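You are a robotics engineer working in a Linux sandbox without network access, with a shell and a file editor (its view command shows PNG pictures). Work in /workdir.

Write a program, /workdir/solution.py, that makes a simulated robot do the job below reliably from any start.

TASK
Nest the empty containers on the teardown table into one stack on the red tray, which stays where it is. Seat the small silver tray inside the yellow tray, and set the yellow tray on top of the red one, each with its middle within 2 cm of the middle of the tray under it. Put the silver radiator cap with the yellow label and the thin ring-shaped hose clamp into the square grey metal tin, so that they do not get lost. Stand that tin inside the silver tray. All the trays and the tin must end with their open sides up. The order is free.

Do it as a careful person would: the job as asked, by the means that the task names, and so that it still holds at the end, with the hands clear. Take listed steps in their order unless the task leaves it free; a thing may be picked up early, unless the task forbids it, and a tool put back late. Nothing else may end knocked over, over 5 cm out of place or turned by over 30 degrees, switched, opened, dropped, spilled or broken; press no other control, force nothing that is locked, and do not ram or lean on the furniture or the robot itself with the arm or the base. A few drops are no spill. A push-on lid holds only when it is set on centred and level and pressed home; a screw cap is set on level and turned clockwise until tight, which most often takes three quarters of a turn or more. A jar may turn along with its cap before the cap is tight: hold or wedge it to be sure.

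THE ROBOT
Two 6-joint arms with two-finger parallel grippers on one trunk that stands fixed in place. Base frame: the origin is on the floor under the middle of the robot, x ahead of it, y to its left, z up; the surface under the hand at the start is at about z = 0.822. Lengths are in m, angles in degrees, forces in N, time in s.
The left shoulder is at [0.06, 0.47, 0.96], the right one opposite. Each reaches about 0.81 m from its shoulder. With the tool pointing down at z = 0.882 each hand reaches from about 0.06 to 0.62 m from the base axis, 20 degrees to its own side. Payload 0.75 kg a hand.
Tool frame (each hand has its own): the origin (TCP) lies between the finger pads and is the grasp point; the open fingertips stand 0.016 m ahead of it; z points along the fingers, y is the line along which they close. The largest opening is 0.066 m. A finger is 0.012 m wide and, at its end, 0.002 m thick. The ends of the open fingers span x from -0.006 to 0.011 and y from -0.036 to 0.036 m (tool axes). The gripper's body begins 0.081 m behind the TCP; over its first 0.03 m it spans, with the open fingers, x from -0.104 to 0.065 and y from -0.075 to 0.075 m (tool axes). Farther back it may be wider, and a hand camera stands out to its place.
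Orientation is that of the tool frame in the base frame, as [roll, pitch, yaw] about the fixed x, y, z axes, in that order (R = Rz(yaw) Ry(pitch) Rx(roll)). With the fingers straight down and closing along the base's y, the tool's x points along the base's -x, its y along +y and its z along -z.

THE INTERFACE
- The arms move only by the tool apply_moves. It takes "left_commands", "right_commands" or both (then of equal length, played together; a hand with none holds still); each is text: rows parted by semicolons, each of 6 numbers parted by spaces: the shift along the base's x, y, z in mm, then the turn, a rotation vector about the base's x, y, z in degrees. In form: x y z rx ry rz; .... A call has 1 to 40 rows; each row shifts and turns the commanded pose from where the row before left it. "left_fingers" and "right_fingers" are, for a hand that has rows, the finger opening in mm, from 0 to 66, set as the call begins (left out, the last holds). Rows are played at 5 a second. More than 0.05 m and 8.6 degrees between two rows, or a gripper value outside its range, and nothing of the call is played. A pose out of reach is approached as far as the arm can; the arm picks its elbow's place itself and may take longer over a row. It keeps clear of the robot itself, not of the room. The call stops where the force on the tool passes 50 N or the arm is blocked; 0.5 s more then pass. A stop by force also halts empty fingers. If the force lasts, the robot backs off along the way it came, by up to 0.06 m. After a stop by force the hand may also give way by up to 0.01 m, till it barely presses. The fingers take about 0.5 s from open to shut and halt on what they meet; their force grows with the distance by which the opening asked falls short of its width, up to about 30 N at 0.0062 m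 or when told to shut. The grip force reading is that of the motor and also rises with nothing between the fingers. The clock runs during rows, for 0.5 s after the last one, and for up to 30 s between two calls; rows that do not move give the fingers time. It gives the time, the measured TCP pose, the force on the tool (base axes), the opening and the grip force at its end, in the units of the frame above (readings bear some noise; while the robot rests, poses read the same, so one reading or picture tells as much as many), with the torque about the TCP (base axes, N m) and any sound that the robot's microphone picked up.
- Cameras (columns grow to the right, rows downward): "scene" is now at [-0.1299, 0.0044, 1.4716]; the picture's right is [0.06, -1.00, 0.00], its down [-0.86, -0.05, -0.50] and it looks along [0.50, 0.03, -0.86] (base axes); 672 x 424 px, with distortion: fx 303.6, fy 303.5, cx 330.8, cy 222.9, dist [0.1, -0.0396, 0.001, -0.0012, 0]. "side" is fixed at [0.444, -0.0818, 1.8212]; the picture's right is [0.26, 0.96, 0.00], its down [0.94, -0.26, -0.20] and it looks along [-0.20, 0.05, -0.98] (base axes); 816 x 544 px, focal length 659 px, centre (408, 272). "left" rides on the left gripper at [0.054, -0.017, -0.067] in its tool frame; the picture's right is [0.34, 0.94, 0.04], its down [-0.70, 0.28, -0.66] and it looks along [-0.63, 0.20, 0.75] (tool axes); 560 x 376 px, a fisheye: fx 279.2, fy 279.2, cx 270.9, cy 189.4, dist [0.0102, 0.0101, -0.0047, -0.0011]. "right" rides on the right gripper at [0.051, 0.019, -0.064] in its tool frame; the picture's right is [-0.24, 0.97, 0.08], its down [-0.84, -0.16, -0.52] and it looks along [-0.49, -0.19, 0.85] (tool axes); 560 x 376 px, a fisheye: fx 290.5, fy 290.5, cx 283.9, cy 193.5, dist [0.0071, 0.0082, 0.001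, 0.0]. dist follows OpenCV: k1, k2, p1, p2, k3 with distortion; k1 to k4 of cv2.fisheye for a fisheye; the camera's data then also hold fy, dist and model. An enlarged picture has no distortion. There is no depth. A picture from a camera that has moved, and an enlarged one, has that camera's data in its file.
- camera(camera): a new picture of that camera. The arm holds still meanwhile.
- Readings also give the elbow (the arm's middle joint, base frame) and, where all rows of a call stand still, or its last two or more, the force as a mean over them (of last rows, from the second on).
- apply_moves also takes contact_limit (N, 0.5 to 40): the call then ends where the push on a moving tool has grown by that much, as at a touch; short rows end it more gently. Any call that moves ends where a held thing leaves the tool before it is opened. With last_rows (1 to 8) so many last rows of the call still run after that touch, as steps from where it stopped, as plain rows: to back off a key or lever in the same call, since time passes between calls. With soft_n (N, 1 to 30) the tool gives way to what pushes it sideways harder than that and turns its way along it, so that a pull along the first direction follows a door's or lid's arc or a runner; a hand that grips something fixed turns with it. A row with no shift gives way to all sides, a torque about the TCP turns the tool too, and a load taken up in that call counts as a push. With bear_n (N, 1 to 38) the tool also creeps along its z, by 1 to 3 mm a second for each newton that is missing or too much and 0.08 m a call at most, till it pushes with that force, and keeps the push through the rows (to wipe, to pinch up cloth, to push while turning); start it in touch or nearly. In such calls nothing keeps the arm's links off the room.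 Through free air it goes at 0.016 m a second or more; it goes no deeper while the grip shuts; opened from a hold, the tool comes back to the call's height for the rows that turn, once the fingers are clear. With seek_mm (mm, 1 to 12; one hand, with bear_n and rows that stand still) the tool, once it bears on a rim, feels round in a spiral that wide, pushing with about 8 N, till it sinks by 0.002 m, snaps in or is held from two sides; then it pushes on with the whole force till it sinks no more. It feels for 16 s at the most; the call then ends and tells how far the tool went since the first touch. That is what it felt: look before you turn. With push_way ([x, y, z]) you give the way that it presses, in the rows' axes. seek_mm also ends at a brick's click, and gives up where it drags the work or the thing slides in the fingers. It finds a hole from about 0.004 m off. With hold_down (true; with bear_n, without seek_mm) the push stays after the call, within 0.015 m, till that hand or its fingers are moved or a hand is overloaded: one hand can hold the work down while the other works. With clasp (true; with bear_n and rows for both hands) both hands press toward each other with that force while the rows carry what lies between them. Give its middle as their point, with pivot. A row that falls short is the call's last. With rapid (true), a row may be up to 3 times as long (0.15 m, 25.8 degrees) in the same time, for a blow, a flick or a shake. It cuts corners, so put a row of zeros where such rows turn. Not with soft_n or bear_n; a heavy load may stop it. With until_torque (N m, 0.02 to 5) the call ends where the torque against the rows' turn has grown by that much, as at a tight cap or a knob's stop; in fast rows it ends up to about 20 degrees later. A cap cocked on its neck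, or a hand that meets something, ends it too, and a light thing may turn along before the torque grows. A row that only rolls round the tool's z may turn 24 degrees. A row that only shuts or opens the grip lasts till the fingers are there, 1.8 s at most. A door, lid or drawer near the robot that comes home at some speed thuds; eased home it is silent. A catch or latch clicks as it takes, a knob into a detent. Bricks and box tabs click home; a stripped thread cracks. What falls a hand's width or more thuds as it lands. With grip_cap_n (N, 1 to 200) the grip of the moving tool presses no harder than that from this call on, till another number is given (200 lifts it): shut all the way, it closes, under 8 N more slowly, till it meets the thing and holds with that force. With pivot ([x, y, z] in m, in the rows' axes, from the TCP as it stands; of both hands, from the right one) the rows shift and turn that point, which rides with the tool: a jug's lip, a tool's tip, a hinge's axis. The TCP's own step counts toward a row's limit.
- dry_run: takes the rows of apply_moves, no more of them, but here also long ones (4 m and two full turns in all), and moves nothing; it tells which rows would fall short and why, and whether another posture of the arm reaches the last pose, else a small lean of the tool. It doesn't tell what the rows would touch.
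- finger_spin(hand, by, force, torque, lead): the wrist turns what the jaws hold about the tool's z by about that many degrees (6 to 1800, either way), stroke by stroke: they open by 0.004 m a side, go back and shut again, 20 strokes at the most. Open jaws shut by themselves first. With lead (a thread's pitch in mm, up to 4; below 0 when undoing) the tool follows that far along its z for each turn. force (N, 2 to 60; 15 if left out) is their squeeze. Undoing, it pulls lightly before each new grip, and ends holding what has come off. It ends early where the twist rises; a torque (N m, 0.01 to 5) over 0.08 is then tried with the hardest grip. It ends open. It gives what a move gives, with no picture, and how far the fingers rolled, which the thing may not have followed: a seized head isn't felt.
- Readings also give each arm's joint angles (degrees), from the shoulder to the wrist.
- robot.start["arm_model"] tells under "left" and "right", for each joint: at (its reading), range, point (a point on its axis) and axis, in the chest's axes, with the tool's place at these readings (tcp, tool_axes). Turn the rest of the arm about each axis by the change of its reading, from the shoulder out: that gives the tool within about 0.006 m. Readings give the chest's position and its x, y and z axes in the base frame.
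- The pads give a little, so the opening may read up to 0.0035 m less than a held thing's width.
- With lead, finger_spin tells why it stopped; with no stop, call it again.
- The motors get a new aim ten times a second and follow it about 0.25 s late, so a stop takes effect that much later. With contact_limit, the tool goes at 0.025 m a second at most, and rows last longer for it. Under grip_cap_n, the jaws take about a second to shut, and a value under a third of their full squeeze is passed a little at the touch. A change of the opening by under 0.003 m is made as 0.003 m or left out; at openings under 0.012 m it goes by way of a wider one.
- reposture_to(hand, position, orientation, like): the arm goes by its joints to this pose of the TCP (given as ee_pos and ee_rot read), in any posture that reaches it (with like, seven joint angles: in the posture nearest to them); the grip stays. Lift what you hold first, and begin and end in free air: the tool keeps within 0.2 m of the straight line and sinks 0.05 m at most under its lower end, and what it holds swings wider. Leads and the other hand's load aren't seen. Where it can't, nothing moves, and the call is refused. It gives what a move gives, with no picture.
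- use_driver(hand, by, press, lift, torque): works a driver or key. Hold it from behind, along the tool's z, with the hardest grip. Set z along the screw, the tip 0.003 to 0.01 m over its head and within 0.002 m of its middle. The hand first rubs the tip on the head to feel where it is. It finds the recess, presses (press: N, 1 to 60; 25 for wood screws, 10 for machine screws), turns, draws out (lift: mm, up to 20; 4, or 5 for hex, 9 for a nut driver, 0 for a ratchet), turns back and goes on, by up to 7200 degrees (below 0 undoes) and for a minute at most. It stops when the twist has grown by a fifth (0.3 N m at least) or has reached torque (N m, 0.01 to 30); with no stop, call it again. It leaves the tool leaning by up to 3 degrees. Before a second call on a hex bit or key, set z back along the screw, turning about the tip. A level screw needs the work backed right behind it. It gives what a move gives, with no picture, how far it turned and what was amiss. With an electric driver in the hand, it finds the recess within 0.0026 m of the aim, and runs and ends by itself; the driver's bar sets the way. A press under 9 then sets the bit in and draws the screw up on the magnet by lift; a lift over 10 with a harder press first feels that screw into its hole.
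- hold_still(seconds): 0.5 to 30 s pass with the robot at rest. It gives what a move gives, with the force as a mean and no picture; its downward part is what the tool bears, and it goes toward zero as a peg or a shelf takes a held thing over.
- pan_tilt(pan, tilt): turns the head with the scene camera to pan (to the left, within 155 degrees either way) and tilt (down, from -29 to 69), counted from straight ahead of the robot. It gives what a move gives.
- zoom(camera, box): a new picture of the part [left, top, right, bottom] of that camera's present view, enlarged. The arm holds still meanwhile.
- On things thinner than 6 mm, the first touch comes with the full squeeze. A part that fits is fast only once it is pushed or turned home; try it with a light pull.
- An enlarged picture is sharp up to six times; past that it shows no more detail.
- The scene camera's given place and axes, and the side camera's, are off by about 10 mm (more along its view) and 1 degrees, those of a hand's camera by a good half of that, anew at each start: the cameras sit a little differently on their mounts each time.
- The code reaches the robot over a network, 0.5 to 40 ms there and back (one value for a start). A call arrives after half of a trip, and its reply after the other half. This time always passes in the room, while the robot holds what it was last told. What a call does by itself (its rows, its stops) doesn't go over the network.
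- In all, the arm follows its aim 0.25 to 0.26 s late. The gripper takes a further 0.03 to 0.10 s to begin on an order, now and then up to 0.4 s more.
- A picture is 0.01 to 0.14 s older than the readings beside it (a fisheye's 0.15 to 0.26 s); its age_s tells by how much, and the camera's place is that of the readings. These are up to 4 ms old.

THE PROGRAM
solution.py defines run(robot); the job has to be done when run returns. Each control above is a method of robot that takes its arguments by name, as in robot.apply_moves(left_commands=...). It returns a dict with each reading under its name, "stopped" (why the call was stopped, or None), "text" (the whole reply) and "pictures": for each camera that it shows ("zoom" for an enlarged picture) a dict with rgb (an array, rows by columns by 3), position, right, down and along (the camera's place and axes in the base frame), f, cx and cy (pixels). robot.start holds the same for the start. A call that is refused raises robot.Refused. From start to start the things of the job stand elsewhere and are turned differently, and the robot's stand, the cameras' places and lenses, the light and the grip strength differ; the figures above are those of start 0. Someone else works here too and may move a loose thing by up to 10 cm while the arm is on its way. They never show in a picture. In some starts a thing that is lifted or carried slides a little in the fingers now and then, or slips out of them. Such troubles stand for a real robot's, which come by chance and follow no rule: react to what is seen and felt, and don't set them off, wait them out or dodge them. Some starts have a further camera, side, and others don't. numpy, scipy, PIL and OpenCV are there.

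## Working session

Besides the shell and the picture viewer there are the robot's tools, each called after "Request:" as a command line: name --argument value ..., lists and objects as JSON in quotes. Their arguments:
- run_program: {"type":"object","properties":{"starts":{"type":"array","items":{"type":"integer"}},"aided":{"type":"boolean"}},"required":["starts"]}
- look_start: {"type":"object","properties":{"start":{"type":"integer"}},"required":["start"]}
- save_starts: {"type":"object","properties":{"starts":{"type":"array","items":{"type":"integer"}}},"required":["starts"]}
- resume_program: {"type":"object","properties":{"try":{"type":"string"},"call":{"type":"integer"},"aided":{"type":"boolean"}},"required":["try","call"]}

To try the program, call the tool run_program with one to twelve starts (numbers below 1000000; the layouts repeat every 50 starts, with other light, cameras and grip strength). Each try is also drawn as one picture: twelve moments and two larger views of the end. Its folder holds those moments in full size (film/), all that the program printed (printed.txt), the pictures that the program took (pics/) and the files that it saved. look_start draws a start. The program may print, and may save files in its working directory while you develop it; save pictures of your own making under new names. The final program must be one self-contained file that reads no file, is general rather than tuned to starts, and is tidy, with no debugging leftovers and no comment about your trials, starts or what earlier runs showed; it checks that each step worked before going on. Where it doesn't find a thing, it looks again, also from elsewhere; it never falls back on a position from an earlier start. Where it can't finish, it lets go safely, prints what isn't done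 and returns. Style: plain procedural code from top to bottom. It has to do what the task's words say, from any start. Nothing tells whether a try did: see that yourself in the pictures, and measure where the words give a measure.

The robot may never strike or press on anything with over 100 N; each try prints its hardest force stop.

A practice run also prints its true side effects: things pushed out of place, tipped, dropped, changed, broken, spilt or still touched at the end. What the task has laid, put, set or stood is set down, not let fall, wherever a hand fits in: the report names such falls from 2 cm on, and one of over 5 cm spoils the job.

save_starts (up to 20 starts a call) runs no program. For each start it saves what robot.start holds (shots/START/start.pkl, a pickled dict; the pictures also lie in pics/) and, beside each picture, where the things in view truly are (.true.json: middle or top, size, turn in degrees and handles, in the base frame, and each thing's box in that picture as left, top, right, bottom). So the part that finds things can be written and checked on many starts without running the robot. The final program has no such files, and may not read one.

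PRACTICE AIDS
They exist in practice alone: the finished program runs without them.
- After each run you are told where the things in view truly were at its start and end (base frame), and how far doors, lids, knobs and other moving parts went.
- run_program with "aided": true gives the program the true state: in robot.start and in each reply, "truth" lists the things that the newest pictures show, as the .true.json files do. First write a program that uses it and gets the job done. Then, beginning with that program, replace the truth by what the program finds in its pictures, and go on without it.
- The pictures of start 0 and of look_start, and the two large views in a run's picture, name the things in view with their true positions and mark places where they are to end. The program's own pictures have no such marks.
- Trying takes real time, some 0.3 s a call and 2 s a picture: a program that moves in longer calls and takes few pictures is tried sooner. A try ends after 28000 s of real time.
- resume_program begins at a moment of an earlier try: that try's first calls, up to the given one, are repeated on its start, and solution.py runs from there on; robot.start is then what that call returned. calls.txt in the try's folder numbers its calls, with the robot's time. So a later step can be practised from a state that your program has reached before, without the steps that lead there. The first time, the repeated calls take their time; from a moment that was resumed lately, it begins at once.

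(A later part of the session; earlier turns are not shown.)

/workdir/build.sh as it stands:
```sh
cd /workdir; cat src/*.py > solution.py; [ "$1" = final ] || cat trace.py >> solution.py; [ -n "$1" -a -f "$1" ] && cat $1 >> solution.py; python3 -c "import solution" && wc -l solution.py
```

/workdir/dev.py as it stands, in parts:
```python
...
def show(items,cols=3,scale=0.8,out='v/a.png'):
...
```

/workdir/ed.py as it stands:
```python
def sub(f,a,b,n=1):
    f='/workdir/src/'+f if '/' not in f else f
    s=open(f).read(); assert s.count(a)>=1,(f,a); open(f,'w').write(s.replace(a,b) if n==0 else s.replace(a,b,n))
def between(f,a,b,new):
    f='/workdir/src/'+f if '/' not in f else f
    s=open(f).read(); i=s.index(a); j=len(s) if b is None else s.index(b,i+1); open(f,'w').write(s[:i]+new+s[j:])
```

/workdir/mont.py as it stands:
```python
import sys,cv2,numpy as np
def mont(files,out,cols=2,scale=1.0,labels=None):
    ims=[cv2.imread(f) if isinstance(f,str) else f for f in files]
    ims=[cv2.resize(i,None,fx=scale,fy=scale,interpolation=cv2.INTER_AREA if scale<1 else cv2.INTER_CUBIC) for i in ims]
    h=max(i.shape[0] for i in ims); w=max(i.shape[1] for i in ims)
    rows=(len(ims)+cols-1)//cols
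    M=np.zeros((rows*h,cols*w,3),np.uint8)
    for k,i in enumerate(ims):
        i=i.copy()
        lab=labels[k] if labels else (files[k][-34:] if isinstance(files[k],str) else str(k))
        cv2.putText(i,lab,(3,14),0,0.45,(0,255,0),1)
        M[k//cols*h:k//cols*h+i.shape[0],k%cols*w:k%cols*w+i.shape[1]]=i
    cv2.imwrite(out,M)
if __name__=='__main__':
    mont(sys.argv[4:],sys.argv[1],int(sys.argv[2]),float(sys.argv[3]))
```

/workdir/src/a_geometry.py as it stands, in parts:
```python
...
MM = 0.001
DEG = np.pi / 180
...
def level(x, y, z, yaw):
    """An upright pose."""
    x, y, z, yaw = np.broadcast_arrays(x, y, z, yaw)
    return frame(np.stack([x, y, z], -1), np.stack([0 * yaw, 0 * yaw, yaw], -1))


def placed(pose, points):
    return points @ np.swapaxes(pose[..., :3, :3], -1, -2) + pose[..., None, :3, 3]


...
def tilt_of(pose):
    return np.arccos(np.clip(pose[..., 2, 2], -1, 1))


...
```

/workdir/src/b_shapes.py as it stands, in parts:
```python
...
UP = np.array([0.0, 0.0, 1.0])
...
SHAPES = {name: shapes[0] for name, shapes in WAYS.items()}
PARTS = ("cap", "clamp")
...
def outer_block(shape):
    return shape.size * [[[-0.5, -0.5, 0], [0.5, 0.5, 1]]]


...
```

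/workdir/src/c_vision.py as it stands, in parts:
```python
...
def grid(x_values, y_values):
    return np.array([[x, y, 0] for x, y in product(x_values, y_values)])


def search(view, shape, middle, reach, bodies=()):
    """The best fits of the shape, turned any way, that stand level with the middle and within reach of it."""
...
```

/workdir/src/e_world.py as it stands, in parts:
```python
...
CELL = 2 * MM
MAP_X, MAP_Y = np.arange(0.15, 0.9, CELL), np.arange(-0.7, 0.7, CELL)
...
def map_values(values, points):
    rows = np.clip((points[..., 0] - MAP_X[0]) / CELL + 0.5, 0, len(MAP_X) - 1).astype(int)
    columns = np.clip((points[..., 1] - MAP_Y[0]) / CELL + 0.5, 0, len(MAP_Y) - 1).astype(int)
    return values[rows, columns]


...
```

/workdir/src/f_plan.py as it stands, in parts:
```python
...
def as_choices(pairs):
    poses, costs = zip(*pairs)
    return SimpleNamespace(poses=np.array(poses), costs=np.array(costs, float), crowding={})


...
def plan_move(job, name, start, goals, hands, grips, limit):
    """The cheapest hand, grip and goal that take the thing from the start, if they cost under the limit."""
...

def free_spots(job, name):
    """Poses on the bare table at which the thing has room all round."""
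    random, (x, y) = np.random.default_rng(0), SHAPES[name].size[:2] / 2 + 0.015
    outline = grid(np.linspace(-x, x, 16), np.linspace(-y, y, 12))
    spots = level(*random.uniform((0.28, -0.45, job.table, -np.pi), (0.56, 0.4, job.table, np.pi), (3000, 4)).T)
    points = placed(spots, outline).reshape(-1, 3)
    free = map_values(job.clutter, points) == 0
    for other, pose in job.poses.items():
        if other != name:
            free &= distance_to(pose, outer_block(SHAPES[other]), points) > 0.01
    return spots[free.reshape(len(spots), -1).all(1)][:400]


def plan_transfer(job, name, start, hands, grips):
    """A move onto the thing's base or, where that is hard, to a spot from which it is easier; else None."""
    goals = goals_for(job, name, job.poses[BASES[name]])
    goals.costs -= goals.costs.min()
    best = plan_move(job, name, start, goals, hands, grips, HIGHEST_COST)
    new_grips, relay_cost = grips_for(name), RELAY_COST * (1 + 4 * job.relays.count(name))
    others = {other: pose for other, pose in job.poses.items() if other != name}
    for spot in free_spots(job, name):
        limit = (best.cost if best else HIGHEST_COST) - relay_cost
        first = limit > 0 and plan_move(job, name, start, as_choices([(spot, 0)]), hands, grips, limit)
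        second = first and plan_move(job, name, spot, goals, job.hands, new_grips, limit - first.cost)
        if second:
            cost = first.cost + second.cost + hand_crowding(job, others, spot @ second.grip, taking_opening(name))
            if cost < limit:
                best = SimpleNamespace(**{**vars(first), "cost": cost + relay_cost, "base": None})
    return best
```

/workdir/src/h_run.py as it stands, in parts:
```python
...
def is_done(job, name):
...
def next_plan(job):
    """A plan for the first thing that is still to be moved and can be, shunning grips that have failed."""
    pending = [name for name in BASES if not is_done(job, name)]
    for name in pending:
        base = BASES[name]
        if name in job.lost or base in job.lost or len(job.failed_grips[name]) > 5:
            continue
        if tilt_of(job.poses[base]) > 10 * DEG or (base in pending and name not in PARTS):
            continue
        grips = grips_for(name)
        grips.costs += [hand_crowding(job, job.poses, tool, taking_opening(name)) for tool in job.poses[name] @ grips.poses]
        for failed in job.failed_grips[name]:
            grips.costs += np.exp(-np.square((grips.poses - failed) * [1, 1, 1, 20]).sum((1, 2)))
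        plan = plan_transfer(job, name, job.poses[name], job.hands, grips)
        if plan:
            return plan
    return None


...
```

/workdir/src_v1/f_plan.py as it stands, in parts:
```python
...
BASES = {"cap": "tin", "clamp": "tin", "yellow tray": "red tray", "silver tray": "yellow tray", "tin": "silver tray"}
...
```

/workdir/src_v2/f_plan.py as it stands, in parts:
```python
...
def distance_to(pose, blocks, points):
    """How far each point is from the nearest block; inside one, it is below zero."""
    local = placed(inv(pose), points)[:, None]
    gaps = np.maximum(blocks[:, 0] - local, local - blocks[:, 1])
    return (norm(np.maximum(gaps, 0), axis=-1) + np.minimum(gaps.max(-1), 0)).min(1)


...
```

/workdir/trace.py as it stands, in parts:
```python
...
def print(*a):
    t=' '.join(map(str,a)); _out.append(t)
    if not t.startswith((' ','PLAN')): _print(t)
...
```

View /workdir/runs/013_start23/film.png

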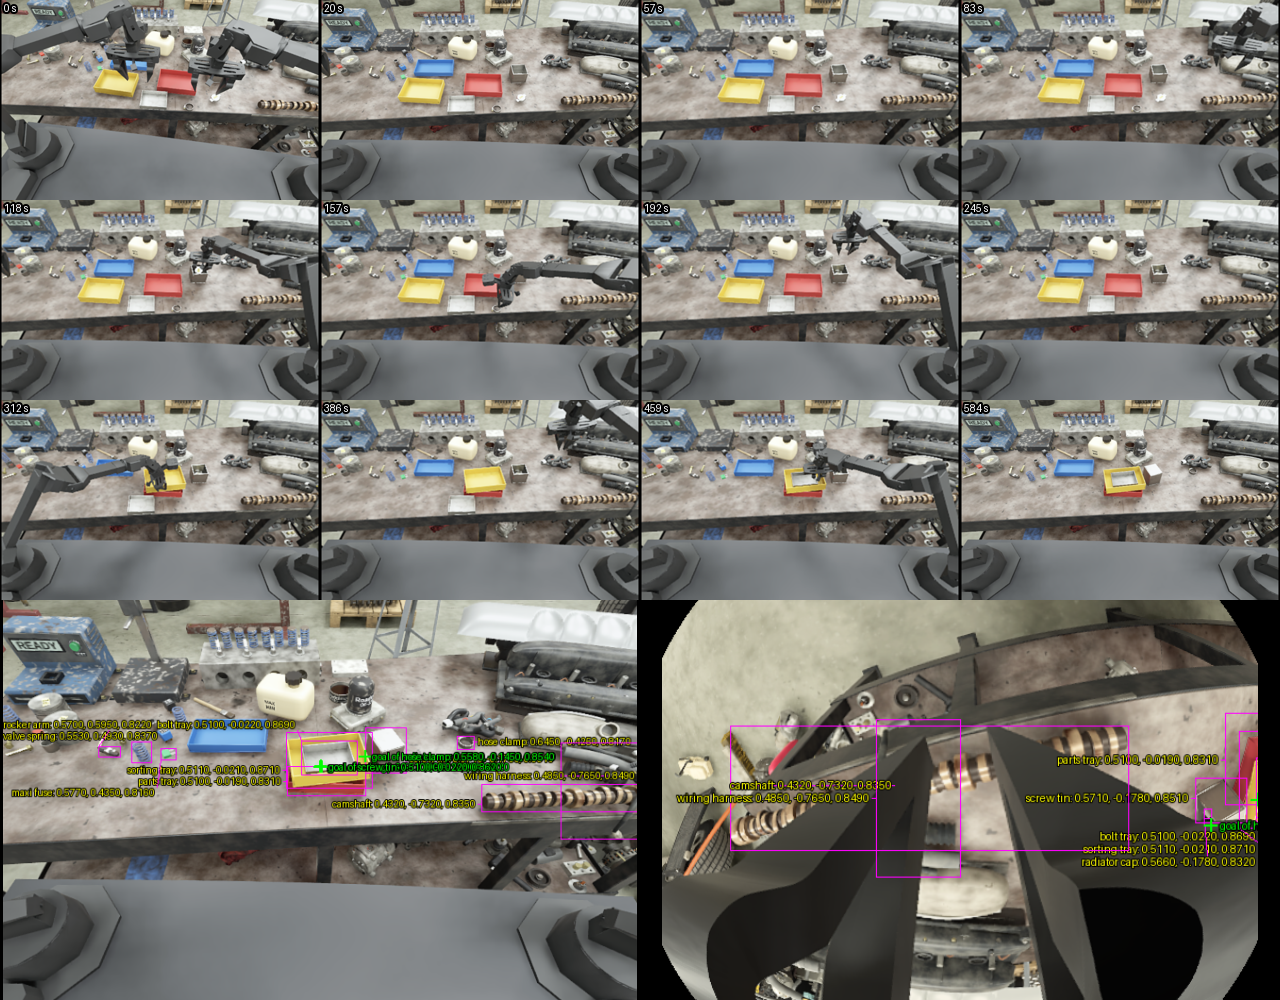

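```bash
cd /workdir && python3 - <<'E'
import glob,re
have={}
for f in sorted(glob.glob('runs/0*/log.pkl')):
    if int(f[5:8])>=7: have[int(re.search(r'start(\d+)',f)[1])]=f[5:8]
print(have); print([s for s in range(30) if s not in have])
E
python3 - <<'E'
import sys; sys.path.insert(0,'/workdir')
from ed import *
between('f_plan.py','def free_spots','def plan_transfer','''def free_spots(job, name):
    """Poses on the bare table at which the thing has room all round, with a cost for little room."""
    cells, free = grid(MAP_X, MAP_Y), job.clutter == 0
    for other, pose in job.poses.items():
        if other != name:
            free &= distance_to(pose, outer_block(SHAPES[other]), cells + pose[2, 3] * UP).reshape(free.shape) > CELL
    random, (x, y) = np.random.default_rng(0), SHAPES[name].size[:2] / 2
    spots = level(*random.uniform((0.28, -0.45, job.table, -np.pi), (0.56, 0.4, job.table, np.pi), (60000, 4)).T)
    rooms = cv2.distanceTransform(np.uint8(free), cv2.DIST_L2, 5) * CELL
    for count in (3, 15):
        room = map_values(rooms, placed(spots, grid(np.linspace(-x, x, count), np.linspace(-y, y, count)))).min(1)
        spots, room = spots[room > 5 * MM], room[room > 5 * MM]
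    return list(zip(spots, 4 * np.maximum(1 - room / 0.025, 0) ** 2))[:800]


''')
sub('f_plan.py','for spot in free_spots(job, name):','for spot, spot_cost in free_spots(job, name):')
sub('f_plan.py','first = limit > 0 and plan_move(job, name, start, as_choices([(spot, 0)])','first = limit > spot_cost and plan_move(job, name, start, as_choices([(spot, spot_cost)])')
sub('h_run.py','''        if tilt_of(job.poses[base]) > 10 * DEG or (base in pending and name not in PARTS):''','''        if tilt_of(job.poses[base]) > 10 * DEG:''')
sub('h_run.py','''    pending = [name for name in BASES if not is_done(job, name)]
    for name in pending:
        base = BASES[name]
        if name in job.lost''','''    for name, base in BASES.items():
        if is_done(job, name) or name in job.lost''')
E
cat > inj_survey.py <<'E'

def next_plan(job): raise KeyboardInterrupt
E
sh build.sh inj_survey.py
```

```text
{0: '009', 14: '009', 15: '009', 2: '009', 4: '009', 9: '009', 1: '011', 16: '012', 17: '013', 3: '011', 5: '011', 7: '012', 18: '011', 19: '011', 20: '012', 21: '012', 22: '012', 23: '013', 24: '013', 26: '013'}
[6, 8, 10, 11, 12, 13, 25, 27, 28, 29]
1438 solution.py
```

Request:
run_program --starts '[6,8,10,11,12,13,25,27,28,29]' --aided true

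```text
start 6: the program ran to its end; ended at 79 s after 14 calls; force stops 0; side effects: none; picture: runs/014_start6/film.png
truly, at the start (base frame, m): bolt tray middle [0.333, 0.047, 0.834], turned -92.0 degrees; sorting tray middle [0.466, 0.174, 0.84], turned -85.0 degrees; parts tray middle [0.523, -0.086, 0.84], turned 75.0 degrees; radiator cap middle [0.321, -0.304, 0.832], turned -101.0 degrees; screw tin middle [0.448, -0.391, 0.855], turned 65.0 degrees; hose clamp middle [0.347, -0.091, 0.826], turned -70.0 degrees; fitted oil filter middle [0.648, -0.202, 0.91], turned -112.0 degrees; oil filter housing middle [0.648, -0.202, 0.843], turned -112.0 degrees
truly, at the end (base frame, m): bolt tray middle [0.333, 0.047, 0.834], turned -92.0 degrees; sorting tray middle [0.466, 0.174, 0.84], turned -85.0 degrees; parts tray middle [0.523, -0.086, 0.84], turned 75.0 degrees; radiator cap middle [0.321, -0.304, 0.832], turned -101.0 degrees; screw tin middle [0.448, -0.391, 0.855], turned 65.0 degrees; hose clamp middle [0.347, -0.091, 0.826], turned -70.0 degrees; camshaft middle [0.267, -0.765, 0.844], turned -95.0 degrees; wiring harness middle [0.314, -0.806, 0.857], turned -95.0 degrees; timing cover middle [0.475, -0.792, 0.865], turned -115.0 degrees; wiring harness middle [0.573, -0.578, 0.847], turned -84.0 degrees; valve spring middle [0.612, 0.429, 0.846], turned 155.0 degrees; rocker arm middle [0.631, 0.519, 0.83], turned -120.0 degrees
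calls 14 pictures 10 cpu 62

start 8: the program ran to its end; ended at 64 s after 13 calls; force stops 0; side effects: none; picture: runs/014_start8/film.png
truly, at the start (base frame, m): bolt tray middle [0.329, 0.045, 0.833], turned -95.0 degrees; sorting tray middle [0.475, 0.062, 0.839], turned -94.0 degrees; parts tray middle [0.446, -0.178, 0.839], turned 156.0 degrees; radiator cap middle [0.325, -0.341, 0.831], turned -36.0 degrees; screw tin middle [0.451, -0.41, 0.854], turned 88.0 degrees; hose clamp middle [0.286, -0.135, 0.825], turned -62.0 degrees; valve spring middle [0.569, 0.389, 0.845], turned 152.0 degrees; rocker arm middle [0.597, 0.461, 0.829], turned -119.0 degrees
truly, at the end (base frame, m): bolt tray middle [0.329, 0.045, 0.833], turned -95.0 degrees; sorting tray middle [0.475, 0.062, 0.839], turned -94.0 degrees; parts tray middle [0.446, -0.178, 0.839], turned 156.0 degrees; radiator cap middle [0.325, -0.341, 0.831], turned -36.0 degrees; screw tin middle [0.451, -0.41, 0.854], turned 88.0 degrees; hose clamp middle [0.286, -0.135, 0.825], turned -62.0 degrees; camshaft middle [0.252, -0.828, 0.843], turned -94.0 degrees; wiring harness middle [0.3, -0.869, 0.856], turned -94.0 degrees; valve spring middle [0.569, 0.389, 0.845], turned 152.0 degrees; wiring harness middle [0.577, -0.649, 0.846], turned -80.0 degrees; rocker arm middle [0.597, 0.461, 0.829], turned -119.0 degrees; timing cover middle [0.461, -0.853, 0.864], turned -114.0 degrees
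calls 13 pictures 10 cpu 55

start 10: the program ran to its end; ended at 138 s after 32 calls; force stops 0; side effects: none; picture: runs/014_start10/film.png
truly, at the start (base frame, m): bolt tray middle [0.378, 0.083, 0.839], turned -83.0 degrees; sorting tray middle [0.538, 0.126, 0.845], turned -96.0 degrees; parts tray middle [0.516, -0.089, 0.845], turned 87.0 degrees; radiator cap middle [0.307, -0.376, 0.838], turned 102.0 degrees; screw tin middle [0.433, -0.359, 0.86], turned -145.0 degrees; hose clamp middle [0.4, -0.28, 0.831], turned 172.0 degrees; fitted oil filter middle [0.683, -0.333, 0.916], turned -141.0 degrees
truly, at the end (base frame, m): bolt tray middle [0.378, 0.083, 0.839], turned -83.0 degrees; sorting tray middle [0.538, 0.126, 0.845], turned -96.0 degrees; parts tray middle [0.516, -0.089, 0.845], turned 87.0 degrees; radiator cap middle [0.307, -0.376, 0.838], turned 102.0 degrees; screw tin middle [0.433, -0.359, 0.86], turned -145.0 degrees; hose clamp middle [0.4, -0.28, 0.831], turned 172.0 degrees; camshaft middle [0.275, -0.839, 0.849], turned -96.0 degrees; wiring harness middle [0.321, -0.881, 0.863], turned -96.0 degrees; wiring harness middle [0.6, -0.679, 0.853], turned -84.0 degrees; valve spring middle [0.608, 0.333, 0.851], turned -139.0 degrees; timing cover middle [0.483, -0.869, 0.871], turned -116.0 degrees
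calls 32 pictures 20 cpu 76

start 11: the program ran to its end; ended at 85 s after 15 calls; force stops 0; side effects: none; picture: runs/014_start11/film.png
truly, at the start (base frame, m): bolt tray middle [0.303, 0.147, 0.826], turned -90.0 degrees; sorting tray middle [0.447, 0.272, 0.832], turned -95.0 degrees; parts tray middle [0.42, -0.074, 0.832], turned 64.0 degrees; radiator cap middle [0.377, -0.373, 0.825], turned 88.0 degrees; screw tin middle [0.375, -0.278, 0.847], turned 75.0 degrees; hose clamp middle [0.288, -0.049, 0.818], turned 36.0 degrees; fitted oil filter middle [0.613, -0.215, 0.903], turned -108.0 degrees; oil filter housing middle [0.613, -0.215, 0.835], turned -108.0 degrees; piston tray middle [0.595, 0.185, 0.827], turned -100.0 degrees
truly, at the end (base frame, m): bolt tray middle [0.303, 0.147, 0.826], turned -90.0 degrees; sorting tray middle [0.447, 0.272, 0.832], turned -95.0 degrees; parts tray middle [0.42, -0.074, 0.832], turned 64.0 degrees; radiator cap middle [0.377, -0.373, 0.825], turned 88.0 degrees; screw tin middle [0.375, -0.278, 0.847], turned 75.0 degrees; hose clamp middle [0.288, -0.049, 0.818], turned 36.0 degrees; camshaft middle [0.286, -0.796, 0.837], turned -90.0 degrees; wiring harness middle [0.336, -0.833, 0.85], turned -90.0 degrees; valve spring middle [0.525, 0.425, 0.838], turned 165.0 degrees; rocker arm middle [0.54, 0.522, 0.823], turned -90.0 degrees; timing cover middle [0.496, -0.807, 0.858], turned -110.0 degrees; relay middle [0.583, 0.398, 0.831], turned 166.0 degrees; flange bolt middle [0.597, 0.549, 0.819], turned -176.0 degrees; valve lifter middle [0.574, 0.671, 0.825], turned 47.0 degrees; wiring harness middle [0.611, -0.577, 0.84], turned -24.0 degrees; flange bolt middle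 [0.62, 0.491, 0.819], turned -24.0 degrees
calls 15 pictures 10 cpu 66

start 12: the program ran to its end; ended at 112 s after 27 calls; force stops 0; side effects: none; picture: runs/014_start12/film.png
truly, at the start (base frame, m): bolt tray middle [0.376, 0.186, 0.834], turned -109.0 degrees; sorting tray middle [0.495, 0.064, 0.84], turned -103.0 degrees; parts tray middle [0.476, -0.144, 0.84], turned -12.0 degrees; radiator cap middle [0.339, -0.289, 0.833], turned 23.0 degrees; screw tin middle [0.498, -0.354, 0.855], turned 61.0 degrees; hose clamp middle [0.359, -0.012, 0.826], turned -154.0 degrees; fitted oil filter middle [0.674, -0.174, 0.91], turned -114.0 degrees
truly, at the end (base frame, m): bolt tray middle [0.376, 0.186, 0.834], turned -109.0 degrees; sorting tray middle [0.495, 0.064, 0.84], turned -103.0 degrees; parts tray middle [0.476, -0.144, 0.84], turned -12.0 degrees; radiator cap middle [0.339, -0.289, 0.833], turned 23.0 degrees; screw tin middle [0.498, -0.354, 0.855], turned 61.0 degrees; hose clamp middle [0.359, -0.012, 0.826], turned -154.0 degrees; camshaft middle [0.257, -0.78, 0.844], turned -96.0 degrees; wiring harness middle [0.303, -0.822, 0.858], turned -96.0 degrees; timing cover middle [0.465, -0.811, 0.865], turned -116.0 degrees; wiring harness middle [0.59, -0.597, 0.847], turned -84.0 degrees; valve spring middle [0.602, 0.354, 0.846], turned -162.0 degrees
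calls 27 pictures 19 cpu 70

start 13: the program ran to its end; ended at 85 s after 14 calls; force stops 0; side effects: none; picture: runs/014_start13/film.png
truly, at the start (base frame, m): bolt tray middle [0.345, 0.197, 0.842], turned -87.0 degrees; sorting tray middle [0.492, 0.169, 0.848], turned -92.0 degrees; parts tray middle [0.506, -0.082, 0.848], turned -79.0 degrees; radiator cap middle [0.526, -0.241, 0.841], turned 87.0 degrees; screw tin middle [0.51, -0.38, 0.863], turned 84.0 degrees; hose clamp middle [0.368, -0.022, 0.834], turned -138.0 degrees
truly, at the end (base frame, m): bolt tray middle [0.345, 0.197, 0.842], turned -87.0 degrees; sorting tray middle [0.492, 0.169, 0.848], turned -92.0 degrees; parts tray middle [0.506, -0.082, 0.848], turned -79.0 degrees; radiator cap middle [0.526, -0.241, 0.841], turned 87.0 degrees; screw tin middle [0.51, -0.38, 0.863], turned 84.0 degrees; hose clamp middle [0.368, -0.022, 0.834], turned -138.0 degrees; camshaft middle [0.408, -0.778, 0.852], turned -86.0 degrees; wiring harness middle [0.461, -0.812, 0.866], turned -86.0 degrees; valve spring middle [0.567, 0.41, 0.854], turned -118.0 degrees; rocker arm middle [0.572, 0.547, 0.838], turned -111.0 degrees; relay middle [0.59, 0.471, 0.846], turned -161.0 degrees; flange bolt middle [0.619, 0.586, 0.835], turned -171.0 degrees; valve lifter middle [0.586, 0.706, 0.841], turned 52.0 degrees; flange bolt middle [0.638, 0.53, 0.835], turned -87.0 degrees
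calls 14 pictures 10 cpu 68

start 25: the program ran to its end; ended at 143 s after 36 calls; force stops 0; side effects: none; picture: runs/014_start25/film.png
truly, at the start (base frame, m): bolt tray middle [0.324, 0.086, 0.84], turned -89.0 degrees; sorting tray middle [0.461, 0.087, 0.846], turned -91.0 degrees; parts tray middle [0.459, -0.16, 0.846], turned 178.0 degrees; radiator cap middle [0.301, -0.337, 0.839], turned -119.0 degrees; screw tin middle [0.5, -0.418, 0.861], turned -89.0 degrees; hose clamp middle [0.299, -0.155, 0.832], turned -115.0 degrees; fitted oil filter middle [0.619, -0.319, 0.916], turned -44.0 degrees; oil filter housing middle [0.619, -0.319, 0.849], turned -44.0 degrees; wiring harness middle [0.574, -0.615, 0.853], turned -81.0 degrees; piston tray middle [0.624, 0.14, 0.841], turned -84.0 degrees; coolant tank cap middle [0.739, -0.11, 0.947], turned -96.0 degrees
truly, at the end (base frame, m): bolt tray middle [0.324, 0.086, 0.84], turned -89.0 degrees; sorting tray middle [0.461, 0.087, 0.846], turned -91.0 degrees; parts tray middle [0.459, -0.16, 0.846], turned 178.0 degrees; radiator cap middle [0.301, -0.337, 0.839], turned -119.0 degrees; screw tin middle [0.5, -0.418, 0.861], turned -89.0 degrees; hose clamp middle [0.299, -0.155, 0.832], turned -115.0 degrees; camshaft middle [0.266, -0.827, 0.85], turned -93.0 degrees; wiring harness middle [0.315, -0.867, 0.864], turned -93.0 degrees; valve spring middle [0.554, 0.4, 0.852], turned 162.0 degrees; wiring harness middle [0.574, -0.615, 0.853], turned -81.0 degrees; rocker arm middle [0.588, 0.469, 0.836], turned -118.0 degrees; timing cover middle [0.475, -0.848, 0.871], turned -113.0 degrees; valve lifter middle [0.621, 0.625, 0.839], turned 45.0 degrees
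calls 36 pictures 24 cpu 83

start 27: the program ran to its end; ended at 175 s after 38 calls; force stops 0; side effects: none; picture: runs/014_start27/film.png
truly, at the start (base frame, m): bolt tray middle [0.299, 0.241, 0.843], turned -75.0 degrees; sorting tray middle [0.449, 0.344, 0.849], turned -81.0 degrees; parts tray middle [0.447, 0.014, 0.849], turned -101.0 degrees; radiator cap middle [0.374, -0.125, 0.842], turned -11.0 degrees; screw tin middle [0.489, -0.223, 0.864], turned 127.0 degrees; hose clamp middle [0.298, 0.04, 0.835], turned 39.0 degrees; fitted oil filter middle [0.643, -0.062, 0.92], turned -110.0 degrees; piston tray middle [0.601, 0.309, 0.844], turned -86.0 degrees; oil filter housing middle [0.643, -0.062, 0.852], turned -110.0 degrees
truly, at the end (base frame, m): bolt tray middle [0.299, 0.241, 0.843], turned -75.0 degrees; sorting tray middle [0.449, 0.344, 0.849], turned -81.0 degrees; parts tray middle [0.447, 0.014, 0.849], turned -101.0 degrees; radiator cap middle [0.374, -0.125, 0.842], turned -11.0 degrees; screw tin middle [0.489, -0.223, 0.864], turned 127.0 degrees; hose clamp middle [0.298, 0.04, 0.835], turned 39.0 degrees; camshaft middle [0.366, -0.696, 0.854], turned -86.0 degrees; wiring harness middle [0.419, -0.729, 0.867], turned -86.0 degrees; valve spring middle [0.551, 0.555, 0.855], turned -154.0 degrees; rocker arm middle [0.521, 0.63, 0.84], turned -111.0 degrees; relay middle [0.581, 0.506, 0.848], turned 152.0 degrees; maxi fuse middle [0.581, 0.448, 0.834], turned -98.0 degrees; flange bolt middle [0.595, 0.614, 0.836], turned -50.0 degrees; flange bolt middle [0.567, 0.669, 0.836], turned -171.0 degrees; socket middle [0.622, 0.528, 0.848], turned 106.0 degrees; timing cover middle [0.576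, -0.69, 0.875], turned -106.0 degrees
calls 38 pictures 22 cpu 85

start 28: the program ran to its end; ended at 77 s after 14 calls; force stops 0; side effects: none; picture: runs/014_start28/film.png
truly, at the start (base frame, m): bolt tray middle [0.344, 0.08, 0.825], turned -96.0 degrees; sorting tray middle [0.488, 0.236, 0.831], turned -89.0 degrees; parts tray middle [0.487, -0.104, 0.831], turned 163.0 degrees; radiator cap middle [0.332, -0.336, 0.824], turned -93.0 degrees; screw tin middle [0.545, -0.361, 0.846], turned 158.0 degrees; hose clamp middle [0.395, -0.205, 0.817], turned 69.0 degrees; fitted oil filter middle [0.697, -0.217, 0.902], turned -125.0 degrees; oil filter housing middle [0.697, -0.217, 0.834], turned -125.0 degrees; wiring harness middle [0.659, -0.502, 0.839], turned -68.0 degrees
truly, at the end (base frame, m): bolt tray middle [0.344, 0.08, 0.825], turned -96.0 degrees; sorting tray middle [0.488, 0.236, 0.831], turned -89.0 degrees; parts tray middle [0.487, -0.104, 0.831], turned 163.0 degrees; radiator cap middle [0.332, -0.336, 0.824], turned -93.0 degrees; screw tin middle [0.545, -0.361, 0.846], turned 158.0 degrees; hose clamp middle [0.395, -0.205, 0.817], turned 69.0 degrees; camshaft middle [0.338, -0.753, 0.836], turned -89.0 degrees; wiring harness middle [0.389, -0.789, 0.849], turned -89.0 degrees; valve spring middle [0.563, 0.467, 0.837], turned -137.0 degrees; rocker arm middle [0.574, 0.561, 0.822], turned -114.0 degrees; maxi fuse middle [0.568, 0.396, 0.816], turned -61.0 degrees; timing cover middle [0.548, -0.76, 0.857], turned -109.0 degrees; relay middle [0.621, 0.461, 0.83], turned 148.0 degrees
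calls 14 pictures 10 cpu 62

start 29: the program ran to its end; ended at 81 s after 15 calls; force stops 0; side effects: none; picture: runs/014_start29/film.png
truly, at the start (base frame, m): bolt tray middle [0.364, 0.224, 0.835], turned -95.0 degrees; sorting tray middle [0.508, 0.152, 0.841], turned -92.0 degrees; parts tray middle [0.517, -0.095, 0.841], turned 90.0 degrees; radiator cap middle [0.356, -0.184, 0.834], turned -66.0 degrees; screw tin middle [0.519, -0.39, 0.856], turned -123.0 degrees; hose clamp middle [0.358, -0.015, 0.827], turned 154.0 degrees; fitted oil filter middle [0.669, -0.266, 0.911], turned -92.0 degrees
truly, at the end (base frame, m): bolt tray middle [0.364, 0.224, 0.835], turned -95.0 degrees; sorting tray middle [0.508, 0.152, 0.841], turned -92.0 degrees; parts tray middle [0.517, -0.095, 0.841], turned 90.0 degrees; radiator cap middle [0.356, -0.184, 0.834], turned -66.0 degrees; screw tin middle [0.519, -0.39, 0.856], turned -123.0 degrees; hose clamp middle [0.358, -0.015, 0.827], turned 154.0 degrees; camshaft middle [0.271, -0.751, 0.845], turned -95.0 degrees; wiring harness middle [0.318, -0.792, 0.859], turned -95.0 degrees; timing cover middle [0.479, -0.78, 0.866], turned -115.0 degrees; wiring harness middle [0.587, -0.565, 0.848], turned -122.0 degrees; valve spring middle [0.606, 0.382, 0.847], turned -116.0 degrees; steering pump middle [0.351, -0.95, 0.888], turned -123.0 degrees
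calls 15 pictures 10 cpu 63
```

```bash
cd /workdir && for s in 10 12 25 27; do echo == $s; grep "fit\|unsett" runs/014_start$s/trace.txt | grep "tin\|m0.[0-5]" | sed 's/  */ /g' | cut -c1-130; done; grep -h -m1 "fit tin" runs/01[1-4]*/trace.txt | awk '{printf "%s ",$4}'; python3 -c "
from dev import *
show([('014_start10',[7]),('014_start12',[7]),('014_start25',[7]),('014_start27',[7])],2,1.0)"
```

```text
== 10
 #12 fit tin m0.72 w0 [ 424.8 -351.3 838.2] yaw 36.4 tilt 0.2 from guess [-5.7 3.4 4.7 0.6 0.8 0.7]
 #17 fit tin m0.72 w0 [ 425.2 -351.6 838.4] yaw 36.4 tilt 0.5 from guess [ 0.0 0.0 0.0 -0.2 0.5 0.0]
== 12
 #12 fit tin m0.62 w0 [ 490.9 -344.8 823.9] yaw 61.0 tilt 1.0 from guess [-3.0 1.7 2.5 0.1 -0.4 -0.0]
 #17 fit tin m0.62 w0 [ 490.0 -344.3 826.9] yaw 61.0 tilt 0.9 from guess [-0.4 0.3 0.4 -0.7 -0.6 -0.0]
== 25
 #12 fit tin m0.57 w0 [ 513.7 -416.4 832.6] yaw 2.0 tilt 2.0 from guess [-0.9 0.2 1.2 -0.3 -0.4 0.5]
 #13 fit tin m0.50 w2 [286.6 60.4 839.1] yaw 90.1 tilt 2.3 from guess [15.7 -4.8 -2.1 -2.4 -0.9 88.0]
 #14 fit tin m0.23 w3 [418.2 -59.0 838.7] yaw 49.3 tilt 8.5 from guess [-14.8 -15.2 -4.6 5.0 7.4 50.2]
 #15 fit tin m0.42 w3 [ 604.9 -304.1 826.0] yaw 46.1 tilt 0.4 from guess [-5.0 -6.1 -4.8 -1.4 -0.3 -0.2]
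 #16 fit tin m0.35 w0 [269.6 188.4 850.7] yaw 1.9 tilt 8.1 from guess [-3.7 4.2 6.1 4.6 -0.0 1.7]
 #21 fit tin m0.57 w0 [ 511.9 -415.2 834.6] yaw 2.0 tilt 2.1 from guess [ 0.3 -0.1 -0.3 -1.0 -1.8 0.0]
== 27
 #12 fit tin m0.64 w0 [ 486.8 -221.3 819.7] yaw 37.0 tilt 0.7 from guess [ 0.0 -0.1 -0.3 0.1 -0.1 -0.0]
 #17 fit tin m0.64 w0 [ 484.4 -220.4 823.7] yaw 37.0 tilt 1.0 from guess [-0.1 0.0 0.0 -0.6 -0.8 0.0]
m0.65 m0.68 m0.58 m0.64 m0.60 m0.66 m0.68 m0.69 m0.67 m0.58 m0.71 m0.63 m0.71 m0.69 m0.58 m0.65 m0.71 m0.74 m0.72 m0.69 m0.62 m0.65 m0.57 m0.64 m0.69 m0.72 m0.65 m0.68 
```

View /workdir/v/a.png

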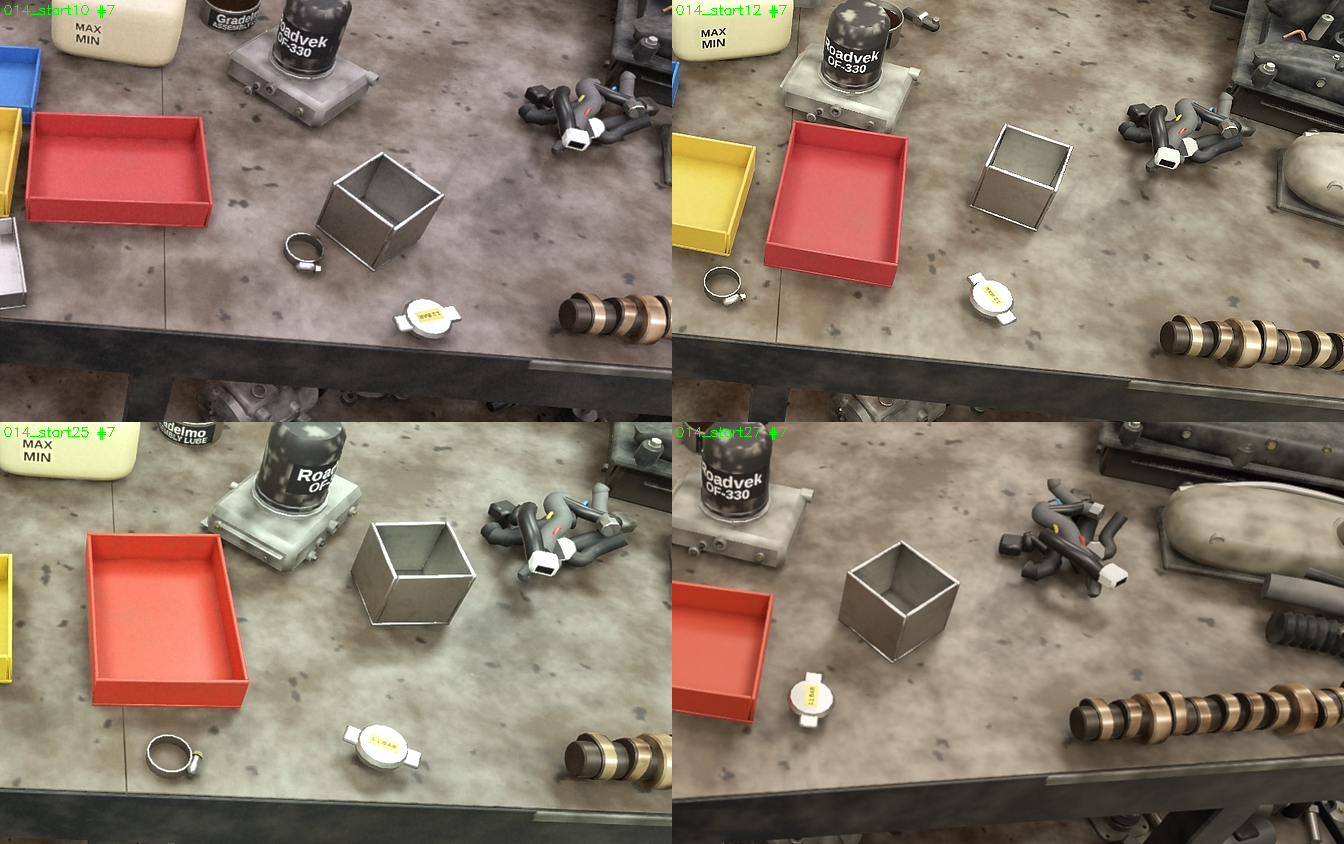

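```bash
cd /workdir && for s in 10 27; do echo == $s; cat runs/014_start$s/trace.txt | grep -v sight | sed 's/  */ /g; s/from guess.*//; s/miss.*//' | cut -c1-130; done; for f in runs/01[1-4]*/trace.txt; do echo -n "$(echo $f | cut -d/ -f2):$(grep -m1 -n 'fit cap' $f | awk '{print $2,$5}') "; done
```

```text
== 10
 #2 move left [ -9.9 502.7 20.4] 
 #3 move right [ -39.7 -288.1 -11.4] 
 #9 fit red tray m0.88 w0 [502.7 -79.5 839.9] yaw 87.5 tilt 0.9 
 #10 fit yellow tray m0.89 w1 [510.6 136.6 822.5] yaw -94.9 tilt 17.8 
 #11 fit silver tray m0.68 w0 [363.7 90.4 839.9] yaw 98.2 tilt 0.5 
 #12 fit tin m0.72 w0 [ 424.8 -351.3 838.2] yaw 36.4 tilt 0.2 
 #13 fit cap m0.66 w0 [ 301.0 -371.7 835.9] yaw 102.0 tilt 0.6 
 #14 fit clamp m0.82 w0 [ 394.9 -273.7 837.9] yaw 171.7 tilt 0.7 
 #15 fit clamp m0.82 w0 [ 395.0 -273.7 838.2] yaw 171.8 tilt 0.4 
 #16 fit cap m0.66 w0 [ 300.3 -371.1 838.5] yaw 102.1 tilt 0.6 
 #17 fit tin m0.72 w0 [ 425.2 -351.6 838.4] yaw 36.4 tilt 0.5 
 #18 fit silver tray m0.68 w0 [363.8 90.4 838.4] yaw 98.2 tilt 0.4 
 #23 move right [160.8 486.7 -80.4] 
 #26 move right [-151.9 -491.1 82.2] 
 #28 move left [ 152.9 -429.5 -90.6] 
 #31 move left [-136.2 421.4 82.9] 
 #32 fit red tray m0.88 w0 [503.0 -79.6 838.3] yaw 87.5 tilt 1.2 
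calls 32 pictures 20 cpu 76
== 27
 #1 move left [-35.8 360.0 14.2] 
 #3 move right [ -15.2 -490.7 15.3] 
 #9 fit red tray m0.84 w0 [437.9 18.7 824.8] yaw 78.9 tilt 1.3 
 #10 fit yellow tray m0.88 w1 [427.5 346.2 806.1] yaw -81.1 tilt 18.1 
 #11 fit silver tray m0.70 w0 [289.8 245.4 824.8] yaw 105.3 tilt 0.5 
 #12 fit tin m0.64 w0 [ 486.8 -221.3 819.7] yaw 37.0 tilt 0.7 
 #13 fit cap m0.67 w0 [ 365.1 -120.9 826.2] yaw 169.5 tilt 0.4 
 #14 fit clamp m0.77 w0 [287.9 42.1 823.2] yaw 39.6 tilt 0.3 
 #15 fit clamp m0.78 w0 [287.0 42.0 824.0] yaw 39.6 tilt 0.4 
 #16 fit cap m0.68 w0 [ 367.4 -121.5 823.7] yaw 169.5 tilt 0.4 
 #17 fit tin m0.64 w0 [ 484.4 -220.4 823.7] yaw 37.0 tilt 1.0 
 #18 fit silver tray m0.70 w0 [289.6 245.3 823.7] yaw 105.3 tilt 0.2 
 #23 move right [159.3 485.4 -90.5] 
 #26 move right [-156.5 -487.6 104.2] 
 #28 move left [ 145.0 -429.9 -83.8] 
 #31 move left [-137.6 423.9 96.2] 
 #32 move right [159.6 282.3 -98.7] 
 #34 move right [-160.5 -280.1 93.0] 
 #35 move left [ 137.6 -220.9 -97.1] 
 #37 move left [-136.7 219.6 92.1] 
 #38 fit red tray m0.84 w0 [438.9 18.7 823.8] yaw 78.9 tilt 1.0 
calls 38 pictures 22 cpu 85
011_start1:#13 m0.77 011_start16:#14 m0.71 011_start17:#17 m0.76 011_start18:#14 m0.70 011_start19:#13 m0.73 011_start3:#14 m0.64 011_start5:#14 m0.68 011_start7:#14 m0.70 012_start16:#14 m0.71 012_start17:#17 m0.76 012_start20:#14 m0.67 012_start21:#14 m0.69 012_start22:#14 m0.72 012_start7:#14 m0.71 013_start17:#17 m0.76 013_start23:#13 m0.63 013_start24:#13 m0.66 013_start26:#14 m0.75 014_start10:#13 m0.66 014_start11:#14 m0.70 014_start12:#13 m0.67 014_start13:#13 m0.74 014_start25:#17 m0.74 014_start27:#13 m0.67 014_start28:#13 m0.70 014_start29:#14 m0.69 014_start6:#13 m0.69 014_start8:#12 m0.67 
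```

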